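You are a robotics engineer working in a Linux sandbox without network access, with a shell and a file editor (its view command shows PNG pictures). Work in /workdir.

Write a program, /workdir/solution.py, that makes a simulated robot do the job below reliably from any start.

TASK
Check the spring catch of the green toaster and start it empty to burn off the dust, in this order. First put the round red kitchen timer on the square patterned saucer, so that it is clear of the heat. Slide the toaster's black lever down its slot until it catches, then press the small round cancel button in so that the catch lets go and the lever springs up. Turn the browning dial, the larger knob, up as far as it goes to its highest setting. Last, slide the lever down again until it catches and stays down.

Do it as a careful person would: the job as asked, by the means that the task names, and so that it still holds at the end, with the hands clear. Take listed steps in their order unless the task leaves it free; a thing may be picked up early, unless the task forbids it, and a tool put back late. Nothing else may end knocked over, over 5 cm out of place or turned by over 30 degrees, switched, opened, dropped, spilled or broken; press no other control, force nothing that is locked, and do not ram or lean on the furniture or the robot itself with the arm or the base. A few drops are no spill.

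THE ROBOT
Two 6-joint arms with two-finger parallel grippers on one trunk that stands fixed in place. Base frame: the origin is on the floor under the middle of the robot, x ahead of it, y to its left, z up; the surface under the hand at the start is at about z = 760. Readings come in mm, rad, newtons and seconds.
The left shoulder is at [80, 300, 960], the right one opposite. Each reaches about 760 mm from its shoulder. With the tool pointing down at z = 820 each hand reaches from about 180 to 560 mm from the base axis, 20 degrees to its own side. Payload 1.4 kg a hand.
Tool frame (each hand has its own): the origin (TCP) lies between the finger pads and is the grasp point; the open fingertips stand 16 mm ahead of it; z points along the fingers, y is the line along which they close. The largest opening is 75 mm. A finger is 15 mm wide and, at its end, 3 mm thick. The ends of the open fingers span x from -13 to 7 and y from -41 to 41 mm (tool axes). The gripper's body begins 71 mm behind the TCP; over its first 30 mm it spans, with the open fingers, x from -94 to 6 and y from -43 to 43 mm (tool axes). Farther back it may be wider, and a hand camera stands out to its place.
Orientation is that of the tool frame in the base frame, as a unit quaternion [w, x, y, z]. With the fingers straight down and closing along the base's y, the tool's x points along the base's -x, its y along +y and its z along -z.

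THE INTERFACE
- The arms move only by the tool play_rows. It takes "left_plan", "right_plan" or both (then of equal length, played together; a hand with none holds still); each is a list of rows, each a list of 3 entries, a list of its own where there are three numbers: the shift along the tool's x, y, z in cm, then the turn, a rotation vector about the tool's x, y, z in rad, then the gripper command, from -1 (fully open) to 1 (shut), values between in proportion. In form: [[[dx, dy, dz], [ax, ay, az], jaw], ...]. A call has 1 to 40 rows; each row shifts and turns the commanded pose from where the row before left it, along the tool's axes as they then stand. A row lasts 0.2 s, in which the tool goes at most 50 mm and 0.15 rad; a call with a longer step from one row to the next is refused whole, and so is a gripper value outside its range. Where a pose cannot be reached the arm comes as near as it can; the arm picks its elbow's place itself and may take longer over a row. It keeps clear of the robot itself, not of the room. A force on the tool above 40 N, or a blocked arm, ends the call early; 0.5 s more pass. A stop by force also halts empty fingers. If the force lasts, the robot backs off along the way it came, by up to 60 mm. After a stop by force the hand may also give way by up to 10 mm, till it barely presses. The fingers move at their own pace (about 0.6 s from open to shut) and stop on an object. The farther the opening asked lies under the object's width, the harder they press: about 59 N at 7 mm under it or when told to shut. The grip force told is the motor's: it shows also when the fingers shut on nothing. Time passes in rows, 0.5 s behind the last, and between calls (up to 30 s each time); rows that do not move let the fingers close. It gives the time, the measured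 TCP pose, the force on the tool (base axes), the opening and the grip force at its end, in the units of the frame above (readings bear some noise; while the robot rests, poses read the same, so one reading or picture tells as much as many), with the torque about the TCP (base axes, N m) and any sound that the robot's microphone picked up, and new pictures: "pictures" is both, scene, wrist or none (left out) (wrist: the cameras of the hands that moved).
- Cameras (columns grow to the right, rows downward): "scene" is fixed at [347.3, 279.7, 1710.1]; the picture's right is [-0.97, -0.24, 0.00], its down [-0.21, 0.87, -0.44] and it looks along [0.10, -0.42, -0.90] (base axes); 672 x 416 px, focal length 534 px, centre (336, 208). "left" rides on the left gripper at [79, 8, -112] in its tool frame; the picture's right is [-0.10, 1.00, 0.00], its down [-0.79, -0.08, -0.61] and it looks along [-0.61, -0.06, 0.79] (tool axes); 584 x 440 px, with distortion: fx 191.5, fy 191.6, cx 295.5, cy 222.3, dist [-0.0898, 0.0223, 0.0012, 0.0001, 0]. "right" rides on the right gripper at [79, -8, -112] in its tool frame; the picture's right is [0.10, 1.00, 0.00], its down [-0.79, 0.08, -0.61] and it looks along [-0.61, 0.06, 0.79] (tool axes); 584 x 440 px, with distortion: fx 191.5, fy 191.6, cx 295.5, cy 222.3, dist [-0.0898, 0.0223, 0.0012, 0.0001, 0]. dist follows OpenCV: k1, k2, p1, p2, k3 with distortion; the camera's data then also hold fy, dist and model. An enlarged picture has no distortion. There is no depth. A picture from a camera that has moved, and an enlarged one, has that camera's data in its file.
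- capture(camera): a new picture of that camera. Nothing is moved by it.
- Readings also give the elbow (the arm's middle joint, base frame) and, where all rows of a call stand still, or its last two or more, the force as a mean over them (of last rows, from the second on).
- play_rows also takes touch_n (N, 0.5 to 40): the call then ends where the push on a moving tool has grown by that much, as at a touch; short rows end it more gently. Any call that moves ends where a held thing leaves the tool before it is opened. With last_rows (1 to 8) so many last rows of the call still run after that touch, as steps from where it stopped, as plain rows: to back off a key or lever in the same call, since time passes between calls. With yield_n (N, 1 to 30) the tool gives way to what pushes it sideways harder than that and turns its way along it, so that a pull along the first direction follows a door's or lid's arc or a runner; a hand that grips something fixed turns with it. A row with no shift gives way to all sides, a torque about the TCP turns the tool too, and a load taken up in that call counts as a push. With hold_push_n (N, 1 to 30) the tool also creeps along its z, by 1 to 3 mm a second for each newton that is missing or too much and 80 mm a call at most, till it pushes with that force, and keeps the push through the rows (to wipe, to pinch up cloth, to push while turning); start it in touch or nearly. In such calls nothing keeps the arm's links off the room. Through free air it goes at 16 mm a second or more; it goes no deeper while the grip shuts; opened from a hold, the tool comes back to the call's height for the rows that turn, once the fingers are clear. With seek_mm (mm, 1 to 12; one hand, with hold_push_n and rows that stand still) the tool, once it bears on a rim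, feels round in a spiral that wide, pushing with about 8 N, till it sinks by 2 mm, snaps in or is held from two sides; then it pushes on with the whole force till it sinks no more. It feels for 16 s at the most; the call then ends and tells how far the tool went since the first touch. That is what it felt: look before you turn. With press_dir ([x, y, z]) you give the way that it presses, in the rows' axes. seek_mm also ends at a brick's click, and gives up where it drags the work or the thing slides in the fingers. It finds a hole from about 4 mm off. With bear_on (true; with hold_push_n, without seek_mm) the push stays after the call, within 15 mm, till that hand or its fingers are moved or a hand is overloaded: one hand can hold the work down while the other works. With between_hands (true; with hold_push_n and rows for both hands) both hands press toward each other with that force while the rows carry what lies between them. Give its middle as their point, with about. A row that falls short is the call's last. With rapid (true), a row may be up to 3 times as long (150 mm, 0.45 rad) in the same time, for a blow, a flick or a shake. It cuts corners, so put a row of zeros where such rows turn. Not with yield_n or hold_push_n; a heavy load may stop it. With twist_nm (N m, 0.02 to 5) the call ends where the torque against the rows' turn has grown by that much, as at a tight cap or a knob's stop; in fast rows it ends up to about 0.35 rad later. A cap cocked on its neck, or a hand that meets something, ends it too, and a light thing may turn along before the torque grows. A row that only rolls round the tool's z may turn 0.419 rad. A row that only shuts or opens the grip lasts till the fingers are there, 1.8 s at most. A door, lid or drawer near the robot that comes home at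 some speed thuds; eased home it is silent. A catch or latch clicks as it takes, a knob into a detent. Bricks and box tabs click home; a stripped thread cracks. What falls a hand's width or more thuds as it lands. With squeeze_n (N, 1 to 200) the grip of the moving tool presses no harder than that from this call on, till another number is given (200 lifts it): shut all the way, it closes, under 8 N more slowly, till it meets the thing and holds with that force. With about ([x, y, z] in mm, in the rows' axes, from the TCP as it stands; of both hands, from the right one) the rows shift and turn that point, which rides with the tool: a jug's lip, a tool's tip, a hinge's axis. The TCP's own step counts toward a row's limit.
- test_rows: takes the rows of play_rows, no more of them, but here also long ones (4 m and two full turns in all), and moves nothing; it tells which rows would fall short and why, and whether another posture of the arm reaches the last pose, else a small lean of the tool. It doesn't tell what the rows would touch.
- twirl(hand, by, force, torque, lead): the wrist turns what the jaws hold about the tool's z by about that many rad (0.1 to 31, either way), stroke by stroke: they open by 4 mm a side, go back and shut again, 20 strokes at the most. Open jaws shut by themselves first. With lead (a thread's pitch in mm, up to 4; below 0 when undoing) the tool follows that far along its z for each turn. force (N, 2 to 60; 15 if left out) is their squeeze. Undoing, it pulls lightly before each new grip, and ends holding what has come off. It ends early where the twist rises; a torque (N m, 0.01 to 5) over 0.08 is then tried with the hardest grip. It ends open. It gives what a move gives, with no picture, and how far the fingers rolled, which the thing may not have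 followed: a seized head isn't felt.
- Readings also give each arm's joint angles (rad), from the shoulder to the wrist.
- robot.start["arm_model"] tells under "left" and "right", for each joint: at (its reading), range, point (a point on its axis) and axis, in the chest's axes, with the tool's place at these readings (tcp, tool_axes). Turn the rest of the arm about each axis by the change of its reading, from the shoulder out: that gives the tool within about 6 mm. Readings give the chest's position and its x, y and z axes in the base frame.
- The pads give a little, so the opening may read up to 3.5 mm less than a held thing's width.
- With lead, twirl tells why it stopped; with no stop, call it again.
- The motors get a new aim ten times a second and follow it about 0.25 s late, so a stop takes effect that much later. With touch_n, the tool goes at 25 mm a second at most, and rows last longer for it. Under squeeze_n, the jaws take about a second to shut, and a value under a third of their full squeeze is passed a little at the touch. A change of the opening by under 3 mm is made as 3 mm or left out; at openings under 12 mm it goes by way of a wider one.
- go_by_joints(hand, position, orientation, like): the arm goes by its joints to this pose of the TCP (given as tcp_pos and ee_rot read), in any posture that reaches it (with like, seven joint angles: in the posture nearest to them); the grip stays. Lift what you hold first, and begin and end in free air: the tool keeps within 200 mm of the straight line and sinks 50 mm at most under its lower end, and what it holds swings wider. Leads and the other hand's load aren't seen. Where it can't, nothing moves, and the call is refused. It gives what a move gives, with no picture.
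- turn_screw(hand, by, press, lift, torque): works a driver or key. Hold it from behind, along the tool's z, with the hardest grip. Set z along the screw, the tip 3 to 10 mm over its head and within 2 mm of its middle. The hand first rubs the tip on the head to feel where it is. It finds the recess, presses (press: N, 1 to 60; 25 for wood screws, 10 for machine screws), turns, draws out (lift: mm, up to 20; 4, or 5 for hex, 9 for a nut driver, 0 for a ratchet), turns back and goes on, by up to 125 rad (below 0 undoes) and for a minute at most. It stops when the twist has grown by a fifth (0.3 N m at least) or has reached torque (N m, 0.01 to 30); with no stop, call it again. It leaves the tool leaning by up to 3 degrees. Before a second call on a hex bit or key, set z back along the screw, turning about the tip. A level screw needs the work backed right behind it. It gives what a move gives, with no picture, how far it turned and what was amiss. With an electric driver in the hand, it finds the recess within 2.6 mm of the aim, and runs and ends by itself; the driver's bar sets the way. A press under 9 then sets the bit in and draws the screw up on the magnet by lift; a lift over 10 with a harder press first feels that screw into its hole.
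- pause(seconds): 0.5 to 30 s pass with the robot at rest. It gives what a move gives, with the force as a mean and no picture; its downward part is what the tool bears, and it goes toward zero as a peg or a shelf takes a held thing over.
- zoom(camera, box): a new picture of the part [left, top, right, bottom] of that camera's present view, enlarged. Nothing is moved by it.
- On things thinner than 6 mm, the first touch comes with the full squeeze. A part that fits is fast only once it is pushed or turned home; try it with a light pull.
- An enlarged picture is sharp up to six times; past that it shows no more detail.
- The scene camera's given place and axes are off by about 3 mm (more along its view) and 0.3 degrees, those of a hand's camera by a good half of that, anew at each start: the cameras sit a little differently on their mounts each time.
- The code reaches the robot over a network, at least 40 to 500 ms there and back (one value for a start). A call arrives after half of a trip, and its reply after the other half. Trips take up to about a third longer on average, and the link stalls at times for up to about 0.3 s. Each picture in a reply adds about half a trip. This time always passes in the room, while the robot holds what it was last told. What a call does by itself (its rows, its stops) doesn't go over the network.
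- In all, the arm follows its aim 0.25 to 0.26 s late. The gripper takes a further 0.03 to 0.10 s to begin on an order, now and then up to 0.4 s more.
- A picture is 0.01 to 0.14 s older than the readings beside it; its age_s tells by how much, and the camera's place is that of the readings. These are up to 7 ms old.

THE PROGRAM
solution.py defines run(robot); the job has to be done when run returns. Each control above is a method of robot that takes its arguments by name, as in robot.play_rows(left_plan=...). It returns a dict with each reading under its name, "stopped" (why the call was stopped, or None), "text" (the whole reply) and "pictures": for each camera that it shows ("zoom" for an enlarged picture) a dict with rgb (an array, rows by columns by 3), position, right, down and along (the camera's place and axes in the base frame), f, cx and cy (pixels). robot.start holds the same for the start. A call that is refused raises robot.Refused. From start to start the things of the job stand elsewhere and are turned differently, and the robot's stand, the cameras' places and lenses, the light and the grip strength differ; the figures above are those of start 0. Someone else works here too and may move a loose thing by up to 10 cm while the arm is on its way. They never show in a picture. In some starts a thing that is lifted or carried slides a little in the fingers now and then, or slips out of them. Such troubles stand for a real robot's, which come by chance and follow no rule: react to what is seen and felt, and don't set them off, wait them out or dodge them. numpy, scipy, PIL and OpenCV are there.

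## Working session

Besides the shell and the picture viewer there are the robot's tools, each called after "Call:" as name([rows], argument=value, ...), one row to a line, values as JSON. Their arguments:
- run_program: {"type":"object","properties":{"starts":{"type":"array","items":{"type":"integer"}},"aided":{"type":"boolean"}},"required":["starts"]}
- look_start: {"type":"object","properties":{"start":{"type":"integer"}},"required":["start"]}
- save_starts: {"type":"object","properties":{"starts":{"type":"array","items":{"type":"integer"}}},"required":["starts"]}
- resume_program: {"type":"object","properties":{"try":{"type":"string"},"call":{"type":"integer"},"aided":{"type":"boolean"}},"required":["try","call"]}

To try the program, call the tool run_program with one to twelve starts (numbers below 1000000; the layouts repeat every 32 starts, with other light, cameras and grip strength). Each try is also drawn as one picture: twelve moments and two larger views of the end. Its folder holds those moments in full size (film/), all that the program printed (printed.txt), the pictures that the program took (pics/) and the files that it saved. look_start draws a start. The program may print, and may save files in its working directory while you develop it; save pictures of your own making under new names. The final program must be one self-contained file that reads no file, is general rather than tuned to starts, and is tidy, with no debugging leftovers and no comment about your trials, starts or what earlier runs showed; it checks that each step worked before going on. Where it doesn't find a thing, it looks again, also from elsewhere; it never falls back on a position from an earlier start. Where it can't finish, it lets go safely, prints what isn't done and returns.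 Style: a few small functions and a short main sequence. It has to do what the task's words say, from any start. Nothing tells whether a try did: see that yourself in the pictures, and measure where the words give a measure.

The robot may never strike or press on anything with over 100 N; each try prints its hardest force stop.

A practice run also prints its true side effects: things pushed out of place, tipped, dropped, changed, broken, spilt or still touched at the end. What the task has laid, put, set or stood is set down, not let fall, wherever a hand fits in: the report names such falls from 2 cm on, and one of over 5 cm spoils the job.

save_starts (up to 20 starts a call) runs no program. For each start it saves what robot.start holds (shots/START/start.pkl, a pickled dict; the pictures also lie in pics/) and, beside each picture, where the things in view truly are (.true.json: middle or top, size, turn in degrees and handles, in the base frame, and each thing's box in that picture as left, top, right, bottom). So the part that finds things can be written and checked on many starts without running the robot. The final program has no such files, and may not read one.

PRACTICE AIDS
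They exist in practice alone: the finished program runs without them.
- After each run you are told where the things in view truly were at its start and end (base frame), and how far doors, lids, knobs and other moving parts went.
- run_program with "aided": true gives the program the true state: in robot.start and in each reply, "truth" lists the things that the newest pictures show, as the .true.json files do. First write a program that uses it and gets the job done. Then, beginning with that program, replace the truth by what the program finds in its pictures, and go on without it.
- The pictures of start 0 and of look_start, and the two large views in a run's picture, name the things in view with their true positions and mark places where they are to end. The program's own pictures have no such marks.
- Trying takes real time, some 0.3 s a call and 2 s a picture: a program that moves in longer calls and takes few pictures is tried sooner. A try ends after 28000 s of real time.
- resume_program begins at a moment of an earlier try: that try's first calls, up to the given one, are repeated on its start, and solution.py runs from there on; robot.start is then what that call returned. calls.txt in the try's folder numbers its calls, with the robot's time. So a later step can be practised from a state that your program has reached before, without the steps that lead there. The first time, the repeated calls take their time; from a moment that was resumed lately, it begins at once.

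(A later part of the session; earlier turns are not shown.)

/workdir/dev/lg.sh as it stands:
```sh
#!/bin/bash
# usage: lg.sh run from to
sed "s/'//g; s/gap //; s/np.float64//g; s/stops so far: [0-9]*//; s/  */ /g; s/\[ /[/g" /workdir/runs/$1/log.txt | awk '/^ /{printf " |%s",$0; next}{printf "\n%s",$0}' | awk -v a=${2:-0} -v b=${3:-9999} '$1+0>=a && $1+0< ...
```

Call:
run_program(starts=[132,140,141,142,143,144,145,146,147,148,149,150], aided=true)

```text
start 132: the program ran to its end; ended at 202 s after 188 calls; force stops 0; side effects: none; picture: runs/029_start132/film.png
truly, at the start (base frame, mm): kitchen timer middle [593.0, -130.0, 967.0], turned 91.0 degrees; square patterned saucer middle [503.0, 48.0, 768.0], turned 174.0 degrees; toaster lever middle [661.0, -130.0, 886.0], slid to -0.0 (shut 0.0, open 76.0); toaster cancel button middle [555.0, -100.0, 798.0], slid to -0.0 (shut 0.0, open 2.0); toaster browning dial middle [552.0, -160.0, 798.0], turned to 100.0 degrees (shut 0.0, open 250.0); red napkin middle [470.0, 300.0, 760.0], its own corners [[580.0, 190.0, 760.0], [580.0, 410.0, 760.0], [360.0, 410.0, 760.0], [360.0, 190.0, 760.0]], 100% lying open; dial middle [592.0, -131.0, 997.0], turned to 0.0 degrees (shut 0.0, open 355.0); green napkin middle [471.0, -601.0, 762.0], its own corners [[524.0, -655.0, 760.0], [525.0, -654.0, 761.0], [524.0, -653.0, 761.0], [521.0, -655.0, 762.0]], 26% lying open; toaster middle [692.0, -130.0, 855.0], turned -90.0 degrees; pot of thyme middle [770.0, 290.0, 896.0], turned 77.0 degrees; water jug middle [708.0, -573.0, 840.0], turned -70.0 degrees
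truly, at the end (base frame, mm): kitchen timer middle [499.0, 46.0, 781.0], turned 99.0 degrees; square patterned saucer middle [503.0, 48.0, 768.0], turned 175.0 degrees; toaster lever middle [661.0, -130.0, 811.0], slid to 75.4 (shut 0.0, open 76.0); toaster cancel button middle [555.0, -99.0, 798.0], slid to -0.0 (shut 0.0, open 2.0); toaster browning dial middle [551.0, -159.0, 798.0], turned to 250.0 degrees (shut 0.0, open 250.0); red napkin middle [470.0, 300.0, 760.0], its own corners [[580.0, 190.0, 760.0], [580.0, 410.0, 760.0], [360.0, 410.0, 760.0], [360.0, 190.0, 760.0]], 100% lying open; dial middle [499.0, 46.0, 812.0], turned to 0.0 degrees (shut 0.0, open 355.0); green napkin middle [471.0, -601.0, 762.0], its own corners [[524.0, -655.0, 760.0], [525.0, -654.0, 761.0], [524.0, -653.0, 761.0], [521.0, -655.0, 762.0]], 26% lying open; toaster middle [692.0, -130.0, 855.0], turned -90.0 degrees; pot of thyme middle [770.0, 290.0, 896.0], turned 77.0 degrees; water jug middle [708.0, -573.0, 840.0], turned -70.0 degrees
truly, parts that move: toaster lever slides from 0 (shut) to 76 (open) mm: -0 at the start, -0 to 75.7 on the way, 75.4 at the end; toaster cancel button slides from 0 (shut) to 2 (open) mm: -0 at the start, -0 to 1.4 on the way, -0 at the end; toaster browning dial turns from 0 (shut) to 250 (open) degrees: 100 at the start, 100 to 250 on the way, 250 at the end; dial turns from 0 (shut) to 355 (open) degrees: 0 at the start, 0 to 0 on the way, 0 at the end

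start 140: the program ran to its end; ended at 61 s after 40 calls; force stops 0; side effects: timer on the floor; timer was dropped, not set down; picture: runs/029_start140/film.png
truly, at the start (base frame, mm): kitchen timer middle [593.0, -80.0, 967.0], turned 91.0 degrees; square patterned saucer middle [679.0, 150.0, 768.0], turned 73.0 degrees; toaster lever middle [661.0, -80.0, 886.0], slid to -0.0 (shut 0.0, open 76.0); toaster cancel button middle [555.0, -50.0, 798.0], slid to -0.0 (shut 0.0, open 2.0); toaster browning dial middle [552.0, -110.0, 798.0], turned to 100.0 degrees (shut 0.0, open 250.0); red napkin middle [470.0, 350.0, 760.0], its own corners [[580.0, 240.0, 760.0], [580.0, 460.0, 760.0], [360.0, 460.0, 760.0], [360.0, 240.0, 760.0]], 100% lying open; green napkin middle [471.0, -551.0, 762.0], its own corners [[524.0, -605.0, 760.0], [525.0, -604.0, 761.0], [524.0, -603.0, 761.0], [521.0, -605.0, 762.0]], 26% lying open; dial middle [592.0, -81.0, 997.0], turned to 0.0 degrees (shut 0.0, open 355.0); toaster middle [692.0, -80.0, 855.0], turned -90.0 degrees; water jug middle [708.0, -523.0, 840.0], turned -70.0 degrees; pot of thyme middle [770.0, 340.0, 896.0], turned 77.0 degrees; table fork middle [481.0, -700.0, 761.0], turned 0.0 degrees
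truly, at the end (base frame, mm): kitchen timer middle [-294.0, 382.0, 17.0], turned 76.0 degrees; square patterned saucer middle [679.0, 150.0, 768.0], turned 73.0 degrees; toaster lever middle [661.0, -80.0, 886.0], slid to -0.0 (shut 0.0, open 76.0); toaster cancel button middle [555.0, -50.0, 798.0], slid to -0.0 (shut 0.0, open 2.0); toaster browning dial middle [552.0, -110.0, 798.0], turned to 100.0 degrees (shut 0.0, open 250.0); red napkin middle [470.0, 350.0, 760.0], its own corners [[580.0, 240.0, 760.0], [580.0, 460.0, 760.0], [360.0, 460.0, 760.0], [360.0, 240.0, 760.0]], 100% lying open; green napkin middle [471.0, -551.0, 762.0], its own corners [[524.0, -605.0, 760.0], [525.0, -604.0, 761.0], [524.0, -603.0, 761.0], [521.0, -605.0, 762.0]], 26% lying open; pot of thyme middle [770.0, 340.0, 896.0], turned 77.0 degrees; water jug middle [708.0, -523.0, 840.0], turned -70.0 degrees; toaster middle [692.0, -80.0, 855.0], turned -90.0 degrees; table fork middle [481.0, -700.0, 761.0], turned 0.0 degrees
truly, parts that move: toaster lever slides from 0 (shut) to 76 (open) mm: -0 at the start, -0 to -0 on the way, -0 at the end; toaster cancel button slides from 0 (shut) to 2 (open) mm: -0 at the start, -0 to -0 on the way, -0 at the end; toaster browning dial turns from 0 (shut) to 250 (open) degrees: 100 at the start, 100 to 100 on the way, 100 at the end; dial turns from 0 (shut) to 355 (open) degrees: 0 at the start, 0 to 0 on the way, 0 at the end
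Stopped: the timer was not found. Not done: put the timer on the saucer, try the catch, press the cancel button, turn the dial up, start the toaster, take the hands away, see that the timer is still on the saucer

start 141: the program ran to its end; ended at 193 s after 164 calls; force stops 0; side effects: none; picture: runs/029_start141/film.png
truly, at the start (base frame, mm): kitchen timer middle [593.0, -130.0, 967.0], turned 91.0 degrees; square patterned saucer middle [571.0, 41.0, 768.0], turned 85.0 degrees; toaster lever middle [661.0, -130.0, 886.0], slid to -0.0 (shut 0.0, open 76.0); toaster cancel button middle [555.0, -100.0, 798.0], slid to -0.0 (shut 0.0, open 2.0); toaster browning dial middle [552.0, -160.0, 798.0], turned to 100.0 degrees (shut 0.0, open 250.0); red napkin middle [470.0, 300.0, 760.0], its own corners [[580.0, 190.0, 760.0], [580.0, 410.0, 760.0], [360.0, 410.0, 760.0], [360.0, 190.0, 760.0]], 100% lying open; dial middle [592.0, -131.0, 997.0], turned to 0.0 degrees (shut 0.0, open 355.0); green napkin middle [471.0, -601.0, 762.0], its own corners [[524.0, -655.0, 760.0], [525.0, -654.0, 761.0], [524.0, -653.0, 761.0], [521.0, -655.0, 762.0]], 26% lying open; toaster middle [692.0, -130.0, 855.0], turned -90.0 degrees; pot of thyme middle [770.0, 290.0, 896.0], turned 77.0 degrees; water jug middle [708.0, -573.0, 840.0], turned -70.0 degrees
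truly, at the end (base frame, mm): kitchen timer middle [572.0, 39.0, 781.0], turned 104.0 degrees; square patterned saucer middle [571.0, 41.0, 768.0], turned 85.0 degrees; toaster lever middle [661.0, -129.0, 811.0], slid to 75.4 (shut 0.0, open 76.0); toaster cancel button middle [555.0, -99.0, 798.0], slid to -0.0 (shut 0.0, open 2.0); toaster browning dial middle [551.0, -159.0, 798.0], turned to 250.0 degrees (shut 0.0, open 250.0); red napkin middle [470.0, 300.0, 760.0], its own corners [[580.0, 190.0, 760.0], [580.0, 410.0, 760.0], [360.0, 410.0, 760.0], [360.0, 190.0, 760.0]], 100% lying open; dial middle [572.0, 39.0, 812.0], turned to 0.0 degrees (shut 0.0, open 355.0); green napkin middle [471.0, -601.0, 762.0], its own corners [[524.0, -655.0, 760.0], [525.0, -654.0, 761.0], [524.0, -653.0, 761.0], [521.0, -655.0, 762.0]], 26% lying open; toaster middle [692.0, -129.0, 855.0], turned -90.0 degrees; pot of thyme middle [770.0, 290.0, 896.0], turned 77.0 degrees; water jug middle [708.0, -573.0, 840.0], turned -70.0 degrees
truly, parts that move: toaster lever slides from 0 (shut) to 76 (open) mm: -0 at the start, -0 to 76 on the way, 75.4 at the end; toaster cancel button slides from 0 (shut) to 2 (open) mm: -0 at the start, -0 to 2 on the way, -0 at the end; toaster browning dial turns from 0 (shut) to 250 (open) degrees: 100 at the start, 100 to 250 on the way, 250 at the end; dial turns from 0 (shut) to 355 (open) degrees: 0 at the start, 0 to 0 on the way, 0 at the end

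start 142: the program ran to its end; ended at 189 s after 178 calls; force stops 0; side effects: none; picture: runs/029_start142/film.png
truly, at the start (base frame, mm): kitchen timer middle [643.0, -80.0, 967.0], turned 91.0 degrees; square patterned saucer middle [718.0, 112.0, 768.0], turned 63.0 degrees; toaster lever middle [711.0, -80.0, 886.0], slid to -0.0 (shut 0.0, open 76.0); toaster cancel button middle [605.0, -50.0, 798.0], slid to -0.0 (shut 0.0, open 2.0); toaster browning dial middle [602.0, -110.0, 798.0], turned to 100.0 degrees (shut 0.0, open 250.0); red napkin middle [520.0, 350.0, 760.0], its own corners [[630.0, 240.0, 760.0], [630.0, 460.0, 760.0], [410.0, 460.0, 760.0], [410.0, 240.0, 760.0]], 100% lying open; green napkin middle [521.0, -551.0, 762.0], its own corners [[574.0, -605.0, 760.0], [575.0, -604.0, 761.0], [574.0, -603.0, 761.0], [571.0, -605.0, 762.0]], 26% lying open; dial middle [642.0, -81.0, 997.0], turned to 0.0 degrees (shut 0.0, open 355.0); toaster middle [742.0, -80.0, 855.0], turned -90.0 degrees; water jug middle [758.0, -523.0, 840.0], turned -70.0 degrees; pot of thyme middle [820.0, 340.0, 896.0], turned 77.0 degrees; table fork middle [531.0, -700.0, 761.0], turned 0.0 degrees
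truly, at the end (base frame, mm): kitchen timer middle [718.0, 115.0, 781.0], turned 109.0 degrees; square patterned saucer middle [718.0, 112.0, 768.0], turned 63.0 degrees; toaster lever middle [711.0, -79.0, 811.0], slid to 75.4 (shut 0.0, open 76.0); toaster cancel button middle [605.0, -48.0, 798.0], slid to -0.0 (shut 0.0, open 2.0); toaster browning dial middle [601.0, -108.0, 798.0], turned to 250.0 degrees (shut 0.0, open 250.0); red napkin middle [520.0, 350.0, 760.0], its own corners [[630.0, 240.0, 760.0], [630.0, 460.0, 760.0], [410.0, 460.0, 760.0], [410.0, 240.0, 760.0]], 100% lying open; green napkin middle [521.0, -551.0, 762.0], its own corners [[574.0, -605.0, 760.0], [575.0, -604.0, 761.0], [574.0, -603.0, 761.0], [571.0, -605.0, 762.0]], 26% lying open; dial middle [718.0, 115.0, 812.0], turned to 0.1 degrees (shut 0.0, open 355.0); toaster middle [742.0, -79.0, 855.0], turned -90.0 degrees; pot of thyme middle [820.0, 340.0, 896.0], turned 77.0 degrees; water jug middle [758.0, -523.0, 840.0], turned -70.0 degrees; table fork middle [531.0, -700.0, 761.0], turned 0.0 degrees
truly, parts that move: toaster lever slides from 0 (shut) to 76 (open) mm: -0 at the start, -0 to 75.8 on the way, 75.4 at the end; toaster cancel button slides from 0 (shut) to 2 (open) mm: -0 at the start, -0 to 0.7 on the way, -0 at the end; toaster browning dial turns from 0 (shut) to 250 (open) degrees: 100 at the start, 100 to 250 on the way, 250 at the end; dial turns from 0 (shut) to 355 (open) degrees: 0 at the start, 0 to 0.1 on the way, 0.1 at the end

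start 143: the program ran to its end; ended at 198 s after 158 calls; force stops 0; side effects: none; picture: runs/029_start143/film.png
truly, at the start (base frame, mm): kitchen timer middle [593.0, -130.0, 967.0], turned 91.0 degrees; square patterned saucer middle [609.0, 85.0, 768.0], turned 86.0 degrees; toaster lever middle [661.0, -130.0, 886.0], slid to -0.0 (shut 0.0, open 76.0); toaster cancel button middle [555.0, -100.0, 798.0], slid to -0.0 (shut 0.0, open 2.0); toaster browning dial middle [552.0, -160.0, 798.0], turned to 100.0 degrees (shut 0.0, open 250.0); red napkin middle [470.0, 300.0, 760.0], its own corners [[580.0, 190.0, 760.0], [580.0, 410.0, 760.0], [360.0, 410.0, 760.0], [360.0, 190.0, 760.0]], 100% lying open; dial middle [592.0, -131.0, 997.0], turned to 0.0 degrees (shut 0.0, open 355.0); green napkin middle [471.0, -601.0, 762.0], its own corners [[524.0, -655.0, 760.0], [525.0, -654.0, 761.0], [524.0, -653.0, 761.0], [521.0, -655.0, 762.0]], 26% lying open; toaster middle [692.0, -130.0, 855.0], turned -90.0 degrees; pot of thyme middle [770.0, 290.0, 896.0], turned 77.0 degrees; water jug middle [708.0, -573.0, 840.0], turned -70.0 degrees
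truly, at the end (base frame, mm): kitchen timer middle [612.0, 82.0, 781.0], turned 107.0 degrees; square patterned saucer middle [609.0, 85.0, 768.0], turned 86.0 degrees; toaster lever middle [661.0, -130.0, 811.0], slid to 75.4 (shut 0.0, open 76.0); toaster cancel button middle [555.0, -99.0, 798.0], slid to -0.0 (shut 0.0, open 2.0); toaster browning dial middle [551.0, -159.0, 798.0], turned to 250.0 degrees (shut 0.0, open 250.0); red napkin middle [470.0, 300.0, 760.0], its own corners [[580.0, 190.0, 760.0], [580.0, 410.0, 760.0], [360.0, 410.0, 760.0], [360.0, 190.0, 760.0]], 100% lying open; dial middle [612.0, 82.0, 812.0], turned to 0.0 degrees (shut 0.0, open 355.0); green napkin middle [471.0, -601.0, 762.0], its own corners [[524.0, -655.0, 760.0], [525.0, -654.0, 761.0], [524.0, -653.0, 761.0], [521.0, -655.0, 762.0]], 26% lying open; toaster middle [692.0, -130.0, 855.0], turned -90.0 degrees; pot of thyme middle [770.0, 290.0, 896.0], turned 77.0 degrees; water jug middle [708.0, -573.0, 840.0], turned -70.0 degrees
truly, parts that move: toaster lever slides from 0 (shut) to 76 (open) mm: -0 at the start, -0 to 76 on the way, 75.4 at the end; toaster cancel button slides from 0 (shut) to 2 (open) mm: -0 at the start, -0 to 1.5 on the way, -0 at the end; toaster browning dial turns from 0 (shut) to 250 (open) degrees: 100 at the start, 100 to 250 on the way, 250 at the end; dial turns from 0 (shut) to 355 (open) degrees: 0 at the start, 0 to 0 on the way, 0 at the end

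start 144: the program ran to its end; ended at 242 s after 198 calls; force stops 0; side effects: none; picture: runs/029_start144/film.png
truly, at the start (base frame, mm): kitchen timer middle [643.0, -80.0, 967.0], turned 91.0 degrees; square patterned saucer middle [762.0, 161.0, 768.0], turned 2.0 degrees; toaster lever middle [711.0, -80.0, 886.0], slid to -0.0 (shut 0.0, open 76.0); toaster cancel button middle [605.0, -50.0, 798.0], slid to -0.0 (shut 0.0, open 2.0); toaster browning dial middle [602.0, -110.0, 798.0], turned to 100.0 degrees (shut 0.0, open 250.0); red napkin middle [520.0, 350.0, 760.0], its own corners [[630.0, 240.0, 760.0], [630.0, 460.0, 760.0], [410.0, 460.0, 760.0], [410.0, 240.0, 760.0]], 100% lying open; green napkin middle [521.0, -551.0, 762.0], its own corners [[574.0, -605.0, 760.0], [575.0, -604.0, 761.0], [574.0, -603.0, 761.0], [571.0, -605.0, 762.0]], 26% lying open; dial middle [642.0, -81.0, 997.0], turned to 0.0 degrees (shut 0.0, open 355.0); toaster middle [742.0, -80.0, 855.0], turned -90.0 degrees; water jug middle [758.0, -523.0, 840.0], turned -70.0 degrees; pot of thyme middle [820.0, 340.0, 896.0], turned 77.0 degrees; table fork middle [531.0, -700.0, 761.0], turned 0.0 degrees
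truly, at the end (base frame, mm): kitchen timer middle [764.0, 157.0, 781.0], turned 122.0 degrees; square patterned saucer middle [762.0, 161.0, 768.0], turned 2.0 degrees; toaster lever middle [711.0, -79.0, 811.0], slid to 75.4 (shut 0.0, open 76.0); toaster cancel button middle [605.0, -49.0, 798.0], slid to -0.0 (shut 0.0, open 2.0); toaster browning dial middle [601.0, -109.0, 798.0], turned to 250.0 degrees (shut 0.0, open 250.0); red napkin middle [520.0, 350.0, 760.0], its own corners [[630.0, 240.0, 760.0], [630.0, 460.0, 760.0], [410.0, 460.0, 760.0], [410.0, 240.0, 760.0]], 100% lying open; green napkin middle [521.0, -551.0, 762.0], its own corners [[574.0, -605.0, 760.0], [575.0, -604.0, 761.0], [574.0, -603.0, 761.0], [571.0, -605.0, 762.0]], 26% lying open; dial middle [764.0, 157.0, 812.0], turned to 0.1 degrees (shut 0.0, open 355.0); toaster middle [742.0, -79.0, 855.0], turned -90.0 degrees; water jug middle [758.0, -523.0, 840.0], turned -70.0 degrees; pot of thyme middle [820.0, 340.0, 896.0], turned 77.0 degrees; table fork middle [531.0, -700.0, 761.0], turned 0.0 degrees
truly, parts that move: toaster lever slides from 0 (shut) to 76 (open) mm: -0 at the start, -0 to 75.8 on the way, 75.4 at the end; toaster cancel button slides from 0 (shut) to 2 (open) mm: -0 at the start, -0 to 0.8 on the way, -0 at the end; toaster browning dial turns from 0 (shut) to 250 (open) degrees: 100 at the start, 100 to 250 on the way, 250 at the end; dial turns from 0 (shut) to 355 (open) degrees: 0 at the start, 0 to 0.1 on the way, 0.1 at the end

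start 145: the program ran to its end; ended at 222 s after 198 calls; force stops 0; side effects: none; picture: runs/029_start145/film.png
truly, at the start (base frame, mm): kitchen timer middle [643.0, -130.0, 967.0], turned 91.0 degrees; square patterned saucer middle [709.0, 98.0, 768.0], turned 86.0 degrees; toaster lever middle [711.0, -130.0, 886.0], slid to -0.0 (shut 0.0, open 76.0); toaster cancel button middle [605.0, -100.0, 798.0], slid to -0.0 (shut 0.0, open 2.0); toaster browning dial middle [602.0, -160.0, 798.0], turned to 100.0 degrees (shut 0.0, open 250.0); red napkin middle [520.0, 300.0, 760.0], its own corners [[630.0, 190.0, 760.0], [630.0, 410.0, 760.0], [410.0, 410.0, 760.0], [410.0, 190.0, 760.0]], 100% lying open; dial middle [642.0, -131.0, 997.0], turned to 0.0 degrees (shut 0.0, open 355.0); green napkin middle [521.0, -601.0, 762.0], its own corners [[574.0, -655.0, 760.0], [575.0, -654.0, 761.0], [574.0, -653.0, 761.0], [571.0, -655.0, 762.0]], 26% lying open; toaster middle [742.0, -130.0, 855.0], turned -90.0 degrees; pot of thyme middle [820.0, 290.0, 896.0], turned 77.0 degrees; water jug middle [758.0, -573.0, 840.0], turned -70.0 degrees
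truly, at the end (base frame, mm): kitchen timer middle [708.0, 95.0, 781.0], turned 106.0 degrees; square patterned saucer middle [709.0, 98.0, 768.0], turned 86.0 degrees; toaster lever middle [711.0, -129.0, 811.0], slid to 75.4 (shut 0.0, open 76.0); toaster cancel button middle [605.0, -99.0, 798.0], slid to -0.0 (shut 0.0, open 2.0); toaster browning dial middle [601.0, -159.0, 798.0], turned to 250.0 degrees (shut 0.0, open 250.0); red napkin middle [520.0, 300.0, 760.0], its own corners [[630.0, 190.0, 760.0], [630.0, 410.0, 760.0], [410.0, 410.0, 760.0], [410.0, 190.0, 760.0]], 100% lying open; green napkin middle [521.0, -601.0, 762.0], its own corners [[574.0, -655.0, 760.0], [575.0, -654.0, 761.0], [574.0, -653.0, 761.0], [571.0, -655.0, 762.0]], 26% lying open; dial middle [708.0, 95.0, 812.0], turned to 0.1 degrees (shut 0.0, open 355.0); toaster middle [742.0, -129.0, 855.0], turned -90.0 degrees; pot of thyme middle [820.0, 290.0, 896.0], turned 77.0 degrees
truly, parts that move: toaster lever slides from 0 (shut) to 76 (open) mm: -0 at the start, -0 to 76 on the way, 75.4 at the end; toaster cancel button slides from 0 (shut) to 2 (open) mm: -0 at the start, -0 to 1.6 on the way, -0 at the end; toaster browning dial turns from 0 (shut) to 250 (open) degrees: 100 at the start, 100 to 250 on the way, 250 at the end; dial turns from 0 (shut) to 355 (open) degrees: 0 at the start, 0 to 0.2 on the way, 0.1 at the end

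start 146: the program ran to its end; ended at 222 s after 191 calls; force stops 0; side effects: none; picture: runs/029_start146/film.png
truly, at the start (base frame, mm): kitchen timer middle [643.0, -80.0, 967.0], turned 91.0 degrees; square patterned saucer middle [607.0, 118.0, 768.0], turned 74.0 degrees; toaster lever middle [711.0, -80.0, 886.0], slid to -0.0 (shut 0.0, open 76.0); toaster cancel button middle [605.0, -50.0, 798.0], slid to -0.0 (shut 0.0, open 2.0); toaster browning dial middle [602.0, -110.0, 798.0], turned to 100.0 degrees (shut 0.0, open 250.0); red napkin middle [520.0, 350.0, 760.0], its own corners [[630.0, 240.0, 760.0], [630.0, 460.0, 760.0], [410.0, 460.0, 760.0], [410.0, 240.0, 760.0]], 100% lying open; green napkin middle [521.0, -551.0, 762.0], its own corners [[574.0, -605.0, 760.0], [575.0, -604.0, 761.0], [574.0, -603.0, 761.0], [571.0, -605.0, 762.0]], 26% lying open; dial middle [642.0, -81.0, 997.0], turned to 0.0 degrees (shut 0.0, open 355.0); toaster middle [742.0, -80.0, 855.0], turned -90.0 degrees; water jug middle [758.0, -523.0, 840.0], turned -70.0 degrees; pot of thyme middle [820.0, 340.0, 896.0], turned 77.0 degrees; table fork middle [531.0, -700.0, 761.0], turned 0.0 degrees
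truly, at the end (base frame, mm): kitchen timer middle [611.0, 116.0, 781.0], turned 104.0 degrees; square patterned saucer middle [607.0, 118.0, 768.0], turned 74.0 degrees; toaster lever middle [711.0, -79.0, 811.0], slid to 75.4 (shut 0.0, open 76.0); toaster cancel button middle [605.0, -49.0, 798.0], slid to -0.0 (shut 0.0, open 2.0); toaster browning dial middle [601.0, -109.0, 798.0], turned to 250.0 degrees (shut 0.0, open 250.0); red napkin middle [520.0, 350.0, 760.0], its own corners [[630.0, 240.0, 760.0], [630.0, 460.0, 760.0], [410.0, 460.0, 760.0], [410.0, 240.0, 760.0]], 100% lying open; dial middle [611.0, 116.0, 812.0], turned to 0.0 degrees (shut 0.0, open 355.0); green napkin middle [521.0, -551.0, 762.0], its own corners [[574.0, -605.0, 760.0], [575.0, -604.0, 761.0], [574.0, -603.0, 761.0], [571.0, -605.0, 762.0]], 26% lying open; toaster middle [742.0, -79.0, 855.0], turned -90.0 degrees; pot of thyme middle [820.0, 340.0, 896.0], turned 77.0 degrees; water jug middle [758.0, -523.0, 840.0], turned -70.0 degrees; table fork middle [531.0, -700.0, 761.0], turned 0.0 degrees
truly, parts that move: toaster lever slides from 0 (shut) to 76 (open) mm: -0 at the start, -0 to 76 on the way, 75.4 at the end; toaster cancel button slides from 0 (shut) to 2 (open) mm: -0 at the start, -0 to 1.3 on the way, -0 at the end; toaster browning dial turns from 0 (shut) to 250 (open) degrees: 100 at the start, 100 to 250 on the way, 250 at the end; dial turns from 0 (shut) to 355 (open) degrees: 0 at the start, 0 to 0.1 on the way, 0 at the end

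start 147: the program ran to its end; ended at 204 s after 179 calls; force stops 0; side effects: none; picture: runs/029_start147/film.png
truly, at the start (base frame, mm): kitchen timer middle [593.0, -130.0, 967.0], turned 91.0 degrees; square patterned saucer middle [653.0, 66.0, 768.0], turned -74.0 degrees; toaster lever middle [661.0, -130.0, 886.0], slid to -0.0 (shut 0.0, open 76.0); toaster cancel button middle [555.0, -100.0, 798.0], slid to -0.0 (shut 0.0, open 2.0); toaster browning dial middle [552.0, -160.0, 798.0], turned to 100.0 degrees (shut 0.0, open 250.0); red napkin middle [470.0, 300.0, 760.0], its own corners [[580.0, 190.0, 760.0], [580.0, 410.0, 760.0], [360.0, 410.0, 760.0], [360.0, 190.0, 760.0]], 100% lying open; dial middle [592.0, -131.0, 997.0], turned to 0.0 degrees (shut 0.0, open 355.0); green napkin middle [471.0, -601.0, 762.0], its own corners [[524.0, -655.0, 760.0], [525.0, -654.0, 761.0], [524.0, -653.0, 761.0], [521.0, -655.0, 762.0]], 26% lying open; toaster middle [692.0, -130.0, 855.0], turned -90.0 degrees; pot of thyme middle [770.0, 290.0, 896.0], turned 77.0 degrees; water jug middle [708.0, -573.0, 840.0], turned -70.0 degrees
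truly, at the end (base frame, mm): kitchen timer middle [649.0, 70.0, 781.0], turned 106.0 degrees; square patterned saucer middle [653.0, 66.0, 768.0], turned -73.0 degrees; toaster lever middle [661.0, -130.0, 811.0], slid to 75.4 (shut 0.0, open 76.0); toaster cancel button middle [555.0, -99.0, 798.0], slid to -0.0 (shut 0.0, open 2.0); toaster browning dial middle [551.0, -159.0, 798.0], turned to 250.0 degrees (shut 0.0, open 250.0); red napkin middle [470.0, 300.0, 760.0], its own corners [[580.0, 190.0, 760.0], [580.0, 410.0, 760.0], [360.0, 410.0, 760.0], [360.0, 190.0, 760.0]], 100% lying open; green napkin middle [471.0, -601.0, 762.0], its own corners [[524.0, -655.0, 760.0], [525.0, -654.0, 761.0], [524.0, -653.0, 761.0], [521.0, -655.0, 762.0]], 26% lying open; toaster middle [692.0, -130.0, 855.0], turned -90.0 degrees; dial middle [649.0, 70.0, 812.0], turned to 0.1 degrees (shut 0.0, open 355.0); pot of thyme middle [770.0, 290.0, 896.0], turned 77.0 degrees; water jug middle [708.0, -573.0, 840.0], turned -70.0 degrees
truly, parts that move: toaster lever slides from 0 (shut) to 76 (open) mm: -0 at the start, -0 to 76 on the way, 75.4 at the end; toaster cancel button slides from 0 (shut) to 2 (open) mm: -0 at the start, -0 to 1.3 on the way, -0 at the end; toaster browning dial turns from 0 (shut) to 250 (open) degrees: 100 at the start, 100 to 250 on the way, 250 at the end; dial turns from 0 (shut) to 355 (open) degrees: 0 at the start, 0 to 0.1 on the way, 0.1 at the end

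start 148: the program ran to its end; ended at 209 s after 194 calls; force stops 0; side effects: none; picture: runs/029_start148/film.png
truly, at the start (base frame, mm): kitchen timer middle [593.0, -130.0, 967.0], turned 91.0 degrees; square patterned saucer middle [681.0, 118.0, 768.0], turned 84.0 degrees; toaster lever middle [661.0, -130.0, 886.0], slid to -0.0 (shut 0.0, open 76.0); toaster cancel button middle [555.0, -100.0, 798.0], slid to -0.0 (shut 0.0, open 2.0); toaster browning dial middle [552.0, -160.0, 798.0], turned to 100.0 degrees (shut 0.0, open 250.0); red napkin middle [470.0, 300.0, 760.0], its own corners [[580.0, 190.0, 760.0], [580.0, 410.0, 760.0], [360.0, 410.0, 760.0], [360.0, 190.0, 760.0]], 100% lying open; dial middle [592.0, -131.0, 997.0], turned to 0.0 degrees (shut 0.0, open 355.0); green napkin middle [471.0, -601.0, 762.0], its own corners [[524.0, -655.0, 760.0], [525.0, -654.0, 761.0], [524.0, -653.0, 761.0], [521.0, -655.0, 762.0]], 26% lying open; toaster middle [692.0, -130.0, 855.0], turned -90.0 degrees; pot of thyme middle [770.0, 290.0, 896.0], turned 77.0 degrees; water jug middle [708.0, -573.0, 840.0], turned -70.0 degrees
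truly, at the end (base frame, mm): kitchen timer middle [682.0, 117.0, 781.0], turned 117.0 degrees; square patterned saucer middle [681.0, 118.0, 768.0], turned 84.0 degrees; toaster lever middle [661.0, -130.0, 811.0], slid to 75.4 (shut 0.0, open 76.0); toaster cancel button middle [555.0, -100.0, 798.0], slid to -0.0 (shut 0.0, open 2.0); toaster browning dial middle [551.0, -160.0, 798.0], turned to 250.0 degrees (shut 0.0, open 250.0); red napkin middle [470.0, 300.0, 760.0], its own corners [[580.0, 190.0, 760.0], [580.0, 410.0, 760.0], [360.0, 410.0, 760.0], [360.0, 190.0, 760.0]], 100% lying open; green napkin middle [471.0, -601.0, 762.0], its own corners [[524.0, -655.0, 760.0], [525.0, -654.0, 761.0], [524.0, -653.0, 761.0], [521.0, -655.0, 762.0]], 26% lying open; dial middle [682.0, 117.0, 812.0], turned to 0.1 degrees (shut 0.0, open 355.0); toaster middle [692.0, -130.0, 855.0], turned -90.0 degrees; pot of thyme middle [770.0, 290.0, 896.0], turned 77.0 degrees; water jug middle [708.0, -573.0, 840.0], turned -70.0 degrees
truly, parts that move: toaster lever slides from 0 (shut) to 76 (open) mm: -0 at the start, -0 to 76 on the way, 75.4 at the end; toaster cancel button slides from 0 (shut) to 2 (open) mm: -0 at the start, -0 to 1 on the way, -0 at the end; toaster browning dial turns from 0 (shut) to 250 (open) degrees: 100 at the start, 100 to 250 on the way, 250 at the end; dial turns from 0 (shut) to 355 (open) degrees: 0 at the start, 0 to 0.1 on the way, 0.1 at the end

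start 149: the program ran to its end; ended at 242 s after 182 calls; force stops 0; side effects: none; picture: runs/029_start149/film.png
truly, at the start (base frame, mm): kitchen timer middle [593.0, -80.0, 967.0], turned 91.0 degrees; square patterned saucer middle [603.0, 151.0, 768.0], turned -178.0 degrees; toaster lever middle [661.0, -80.0, 886.0], slid to -0.0 (shut 0.0, open 76.0); toaster cancel button middle [555.0, -50.0, 798.0], slid to -0.0 (shut 0.0, open 2.0); toaster browning dial middle [552.0, -110.0, 798.0], turned to 100.0 degrees (shut 0.0, open 250.0); red napkin middle [470.0, 350.0, 760.0], its own corners [[580.0, 240.0, 760.0], [580.0, 460.0, 760.0], [360.0, 460.0, 760.0], [360.0, 240.0, 760.0]], 100% lying open; green napkin middle [471.0, -551.0, 762.0], its own corners [[524.0, -605.0, 760.0], [525.0, -604.0, 761.0], [524.0, -603.0, 761.0], [521.0, -605.0, 762.0]], 26% lying open; dial middle [592.0, -81.0, 997.0], turned to 0.0 degrees (shut 0.0, open 355.0); toaster middle [692.0, -80.0, 855.0], turned -90.0 degrees; water jug middle [708.0, -523.0, 840.0], turned -70.0 degrees; pot of thyme middle [770.0, 340.0, 896.0], turned 77.0 degrees; table fork middle [481.0, -700.0, 761.0], turned 0.0 degrees
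truly, at the end (base frame, mm): kitchen timer middle [604.0, 147.0, 781.0], turned 113.0 degrees; square patterned saucer middle [603.0, 151.0, 768.0], turned -178.0 degrees; toaster lever middle [661.0, -80.0, 811.0], slid to 75.4 (shut 0.0, open 76.0); toaster cancel button middle [555.0, -49.0, 798.0], slid to -0.0 (shut 0.0, open 2.0); toaster browning dial middle [551.0, -109.0, 798.0], turned to 250.0 degrees (shut 0.0, open 250.0); red napkin middle [470.0, 350.0, 760.0], its own corners [[580.0, 240.0, 760.0], [580.0, 460.0, 760.0], [360.0, 460.0, 760.0], [360.0, 240.0, 760.0]], 100% lying open; dial middle [604.0, 147.0, 812.0], turned to 0.0 degrees (shut 0.0, open 355.0); green napkin middle [471.0, -551.0, 762.0], its own corners [[524.0, -605.0, 760.0], [525.0, -604.0, 761.0], [524.0, -603.0, 761.0], [521.0, -605.0, 762.0]], 26% lying open; toaster middle [692.0, -80.0, 855.0], turned -90.0 degrees; pot of thyme middle [770.0, 340.0, 896.0], turned 77.0 degrees; water jug middle [708.0, -523.0, 840.0], turned -70.0 degrees; table fork middle [481.0, -700.0, 761.0], turned 0.0 degrees
truly, parts that move: toaster lever slides from 0 (shut) to 76 (open) mm: -0 at the start, -0 to 76 on the way, 75.4 at the end; toaster cancel button slides from 0 (shut) to 2 (open) mm: -0 at the start, -0 to 0.5 on the way, -0 at the end; toaster browning dial turns from 0 (shut) to 250 (open) degrees: 100 at the start, 100 to 250 on the way, 250 at the end; dial turns from 0 (shut) to 355 (open) degrees: 0 at the start, 0 to 0 on the way, 0 at the end

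start 150: the program ran to its end; ended at 205 s after 187 calls; force stops 0; side effects: none; picture: runs/029_start150/film.png
truly, at the start (base frame, mm): kitchen timer middle [593.0, -130.0, 967.0], turned 91.0 degrees; square patterned saucer middle [639.0, 87.0, 768.0], turned 163.0 degrees; toaster lever middle [661.0, -130.0, 886.0], slid to -0.0 (shut 0.0, open 76.0); toaster cancel button middle [555.0, -100.0, 798.0], slid to -0.0 (shut 0.0, open 2.0); toaster browning dial middle [552.0, -160.0, 798.0], turned to 100.0 degrees (shut 0.0, open 250.0); red napkin middle [470.0, 300.0, 760.0], its own corners [[580.0, 190.0, 760.0], [580.0, 410.0, 760.0], [360.0, 410.0, 760.0], [360.0, 190.0, 760.0]], 100% lying open; dial middle [592.0, -131.0, 997.0], turned to 0.0 degrees (shut 0.0, open 355.0); green napkin middle [471.0, -601.0, 762.0], its own corners [[524.0, -655.0, 760.0], [525.0, -654.0, 761.0], [524.0, -653.0, 761.0], [521.0, -655.0, 762.0]], 26% lying open; toaster middle [692.0, -130.0, 855.0], turned -90.0 degrees; pot of thyme middle [770.0, 290.0, 896.0], turned 77.0 degrees; water jug middle [708.0, -573.0, 840.0], turned -70.0 degrees
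truly, at the end (base frame, mm): kitchen timer middle [643.0, 82.0, 781.0], turned 109.0 degrees; square patterned saucer middle [639.0, 87.0, 768.0], turned 163.0 degrees; toaster lever middle [661.0, -130.0, 811.0], slid to 75.4 (shut 0.0, open 76.0); toaster cancel button middle [555.0, -99.0, 798.0], slid to -0.0 (shut 0.0, open 2.0); toaster browning dial middle [551.0, -159.0, 798.0], turned to 250.0 degrees (shut 0.0, open 250.0); red napkin middle [470.0, 300.0, 760.0], its own corners [[580.0, 190.0, 760.0], [580.0, 410.0, 760.0], [360.0, 410.0, 760.0], [360.0, 190.0, 760.0]], 100% lying open; dial middle [643.0, 82.0, 812.0], turned to 0.0 degrees (shut 0.0, open 355.0); green napkin middle [471.0, -601.0, 762.0], its own corners [[524.0, -655.0, 760.0], [525.0, -654.0, 761.0], [524.0, -653.0, 761.0], [521.0, -655.0, 762.0]], 26% lying open; toaster middle [692.0, -130.0, 855.0], turned -90.0 degrees; pot of thyme middle [770.0, 290.0, 896.0], turned 77.0 degrees; water jug middle [708.0, -573.0, 840.0], turned -70.0 degrees
truly, parts that move: toaster lever slides from 0 (shut) to 76 (open) mm: -0 at the start, -0 to 76 on the way, 75.4 at the end; toaster cancel button slides from 0 (shut) to 2 (open) mm: -0 at the start, -0 to 1.1 on the way, -0 at the end; toaster browning dial turns from 0 (shut) to 250 (open) degrees: 100 at the start, 100 to 250 on the way, 250 at the end; dial turns from 0 (shut) to 355 (open) degrees: 0 at the start, 0 to 0 on the way, 0 at the end
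```

```bash
cd /workdir; dev/lg.sh 029_start140 0 45 330; echo; python3 dev/an.py 029 2>&1 | cut -c1-230
```

```text
1 zoom right lev=-0.0 btn=-0.0 dial=100.0 T=[692.0, -80.0, 855.0] tim=[593.0, -80.0, 967.0] tilt=2 tdial=0.0 S=[679.0, 150.0, 768.0] | sight [1.3 -3.6 -0.1] {-1: 100, 1: 100}
2 zoom left  | sight [-1.3 -0.3 1.7] {-1: 100, 1: 100}
3 capture scene  | timer 0.87 [596. -88. 1002.]
4 capture scene  | saucer 0.91 [682. 142. 776.]
5 t5.3 l 16 [528.7 -39. 1028.8] F [-8.6 6.4 -3.9] 75.1 e74  | lead [1.3 -1.7 -1.1 0. -0.2 0.5]
6 zoom left  | sight [8. -10.4 -1. 3.1 1.9 -0.1] {scale bottom: 100, scale top: 100, left: 91, right: 100} | total [8. -10.4 -1. ] [3.1 1.9 -0.1]
7 t7.1 l 2 [556.7 -58.9 1016.4] F [-11.4 7.8 -5.4] 75.1 e59  | lead [3.2 1.6 -5.3 0. 0.6 -0.4]
8 t8.0 l 1 [558.1 -56.8 1014.2] F [-1.7 1.5 0.5] 75.1 e59  | lead [2.9 2.9 -7.9 0.1 1.2 -0.6]
9 t8.9 l 1 [554.4 -53.8 1002.4] F [3.8 -2.3 1.6] 75.1 e61  | lead [1.4 4. -3.8 0.1 0.1 -0.5]
10 t9.9 l 1 [555.6 -54.2 1003.7] F [2.1 -2.5 0.4] 75.1 e61  | lead [-0.3 4.7 0.2 0.1 -0.6 -0.3]
11 t10.8 l 1 [556. -54. 1004.3] F [3.6 -2.2 -1.1] 75.1 e61  | lead [-2. 5.1 4. 0.1 -1.2 -0.1]
12 zoom left  | sight [-3.9 -1.2 -2.1 0.1 -0.1 -0. ] {scale bottom: 100, scale top: 100, left: 88, right: 92} | total [4.1 -11.5 -3.1] [3.2 1.7 -0.2] | pick -35.29 37
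13 t12.6 l 3 [579.5 -68.4 1005.5] F [-12.4 8. -4.3] 75.1 e53  | lead [2. 1.9 -5.1 -0.1 0.3 -0.1]
14 t13.7 l 2 [581. -68.8 994.1] F [-4.9 3. -0.7] 75.1 e52  | lead [1.9 3.1 -7. 0.1 0.4 -0.1]
15 t14.6 l 1 [581.4 -69. 993.2] F [3.7 -2.7 2.1] 75.1 e52  | lead [1.5 3.2 -7.2 0.1 0.7 -0.2]
16 t15.6 l 1 [580.9 -68.6 989.8] F [-2.1 0.6 0.3] 75.1 e53  | lead [0.5 3.7 -5.4 0.1 0.6 -0.2]
17 t16.5 l 1 [580.3 -68.2 988.3] F [3.5 -2.3 1.7] 75.1 e53  | lead [-0.9 3.7 -2.6 -0.1 0.3 -0.2]
18 t17.6 l 2 [590.5 -74.8 986.5] F [-10.8 6.4 -2.7] 75.1 e47  | lead [0.9 1.5 -7.4 -0.1 0.5 -0.2]
19 t18.5 l 1 [592. -76.6 981.2] F [-12.1 8.1 -2.7] 75.1 e46  | lead [0. 1.4 -8. -0.3 0.4 -0.2]
20 t19.8 l 1 [592.6 -76.1 982.7] F [5.8 -3.6 2. ] 61.5 e46 tim=[594.0, -79.0, 967.0]  | lead [-0.1 0.9 -9.2 -0.2 0.5 -0.1] | held [23.8 -0. 17.5] 61.5
21 t21.5 l 5 [586.9 -72.2 989.4] F [4.9 -3.3 -2.2] 61.5 e50 tim=[589.0, -75.0, 972.0]  | lead [-5.6 4.6 14.1 -0.1 -3.9 -0. ]
22 t23.0 l 4 [590.2 -73.2 1022.7] F [-2.4 2.4 -4.4] 61.5 e48 tim=[592.0, -78.0, 1006.0] tilt=6  | lead [-6.2 2.6 14.6 -0.1 -4.8 0.1]
23 t25.2 l 11 [597.4 54.7 1040.1] F [0.4 -1.4 -0.1] 25.5 e74 tim=[-64.0, 248.0, 89.0] tilt=15 heard: thud, thud, thud stopped in row 6 (left hand): the held thing left the tool; the commanded pose is now the measured one stopped in row 6 (left hand): the held thing left the tool; the commanded pose is now the measured one | lead
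24 t26.6 l 1 [596.8 54.1 1039.5] F [-0.4 0.9 -0.9] 74.8 e74 tim=[-294.0, 382.0, 17.0] tilt=0 heard: thud  | lead [0.3 0.6 0.3 -0. -0.1 0. ]
25 t27.5 l 1 [596.8 54.1 1039.5] F [-0.9 0.4 -0.6] 74.8 e74  | lead [0.3 0.6 0.3 -0. -0.1 0. ]
26 t29.2 l 5 [545.5 79.6 1072.5] F [5.2 -2.8 1.2] 74.8 e86  | lead [-1.9 -0.2 4.6 0.1 0.3 0. ]
27 t32.5 l 13 [401.1 287. 873.6] F [0. -0.1 2.1] 74.8 e94  | lead [-2.1 10.6 15.5 -0.4 1.2 0.3]
28 capture scene  | timer 0.45 [518. 302. 812.]
29 capture scene  | timer 0.45 [518. 302. 812.]
30 t38.4 r 23 [469.8 -53.1 1121.6] F [-5. -4.5 -4.6] 75.1 e66  | lead [1.5 2. -0.6 -0.2 -0.4 -0.4]
31 zoom right 
32 t39.6 r 1 [469.8 -53.2 1121.8] F [-2.3 -3.2 -3.9] 75.1 e66  | lead [1.5 2.1 -0.8 -0.2 -0.4 -0.4]
33 t41.3 r 5 [432.8 -68.9 1167. ] F [-0.4 -2.6 -4. ] 75.1 e58  | lead [-4.2 -0.9 5.6 0.8 0.4 0.3]
34 t46.7 r 23 [393.4 -305. 894.5] F [2.9 0.5 1.9] 75.1 e93  | lead [1.1 -0.5 -4.7 -0.4 0.8 0.2] | timer 0.52 [460. 106. 1002.]
35 t52.0 l 23 [465.2 84.8 1133. ] F [-3.3 2.7 -4.6] 74.8 e75  | lead [2. -6.9 7.6 -0.4 -0.5 0.5]
36 t53.1 l 2 [464.4 59.8 1127.7] F [-1.6 3.3 -2. ] 74.8 e73  | lead [4. -6.3 3.7 -0.2 -0.3 -0.2]
37 zoom left 
38 t54.3 l 1 [464.4 59.8 1127.7] F [-1.5 1.2 -2.8] 74.8 e73  | lead [3.7 -6.3 3.4 -0.2 -0.3 -0. ]
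39 t56.0 l 5 [428. 77.9 1173.3] F [-0.2 0.4 -2.5] 74.8 e65  | lead [-0.7 -6. 11.1 -0.7 0.4 -0.2]
40 t61.3 l 23 [401.2 287.2 881.4] F [-5.7 -0.3 -0.6] 74.8 e92  | lead [-3.3 10.4 15.1 0.1 0.7 -0.5] | timer 0.33 [490. 256. 812.]

029_start132 pick 29 [(26, 1)] pl 31.0 tilt 6 e 44 | Fl 12 lag 46 btn [[-6.4, -1.5, -3.3]] mark [99, 138, 177, 214, 251, 251] | min [100, 100, 97, 84, 100] 70 5 [0.86, 0.93, 0.75]   
029_start140 pick 37 [(30, 0)] pl tilt 15 e 46 | Fl 0 lag 0 btn [] mark [] | min [100, 100, None, None, None] 0 0 [0.33, 0.91, 9] left  
029_start141 pick 24 [(29, 1)] pl 31.0 tilt 7 e 46 | Fl 13 lag 43 btn [[-4.6, -0.3, -2.9]] mark [98, 137, 176, 217, 252, 253] | min [97, 100, 98, 90, 100] 64 5 [0.88, 0.91, 0.97]   
029_start142 pick 25 [(30, -1)] pl 31.0 tilt 7 e 42 | Fl 13 lag 60 btn [[-7.0, 0.0, -4.7]] mark [98, 138, 177, 216, 252, 252] | min [100, 97, 98, 91, 100] 82 5 [0.86, 0.88, 0.83]   
029_start143 pick 29 [(29, -1)] pl 31.0 tilt 5 e 44 | Fl 11 lag 31 btn [[-4.7, -0.4, -4.1]] mark [98, 139, 180, 222, 253] | min [97, 100, 96, 92, 100] 80 5 [0.89, 0.92, 0.81]   
029_start144 pick 26 [(23, 1)] pl 31.0 tilt 8 e 40 | Fl 12 lag 71 btn [[-6.8, -0.9, -3.7]] mark [98, 136, 172, 212, 251, 252] | min [100, 100, 98, 87, 100] 65 5 [0.85, 0.94, 0.97]   
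029_start145 pick 12 12 [(30, -2), (29, -1)] pl 31.0 tilt 17 e 43 | Fl 10 lag 38 btn [[-5.1, -1.5, -3.6]] mark [98, 138, 179, 217, 252, 252] | min [97, 71, 98, 85, 100] 65 5 [0.85, 0.91, 0.98] left  
029_start146 pick 24 [(27, -1)] pl 31.0 tilt 6 e 44 | Fl 12 lag 55 btn [[-2.0, 1.8, 5.2]] mark [98, 138, 178, 218, 252, 253] | min [100, 100, 97, 84, 100] 69 5 [0.83, 0.91, 0.86]   
029_start147 pick 26 [(28, -1)] pl 31.0 tilt 5 e 43 | Fl 12 lag 45 btn [[-5.3, -0.3, -4.7]] mark [100, 138, 176, 215, 252, 253] | min [94, 100, 97, 87, 100] 57 5 [0.91, 0.92, 0.88]   
029_start148 pick 27 [(30, -2)] pl 31.0 tilt 5 e 45 | Fl 17 lag 68 btn [[-5.8, -0.1, -4.4]] mark [98, 136, 175, 213, 250, 250] | min [61, 97, 98, 89, 100] 61 2 [0.86, 0.92, 0.96]   
029_start149 pick 37 [(22, 0)] pl 37.0 tilt 6 e 44 | Fl 12 lag 49 btn [[-7.2, -0.2, -4.1]] mark [100, 137, 178, 215, 248, 249] | min [100, 100, 98, 91, 100] 62 10 [0.91, 0.97, 0.89]   
029_start150 pick 28 [(30, -1)] pl 31.0 tilt 5 e 44 | Fl 18 lag 70 btn [[-6.1, -1.0, -5.2]] mark [98, 136, 176, 216, 252, 252] | min [100, 100, 98, 92, 100] 79 2 [0.91, 0.92, 0.95]   
```

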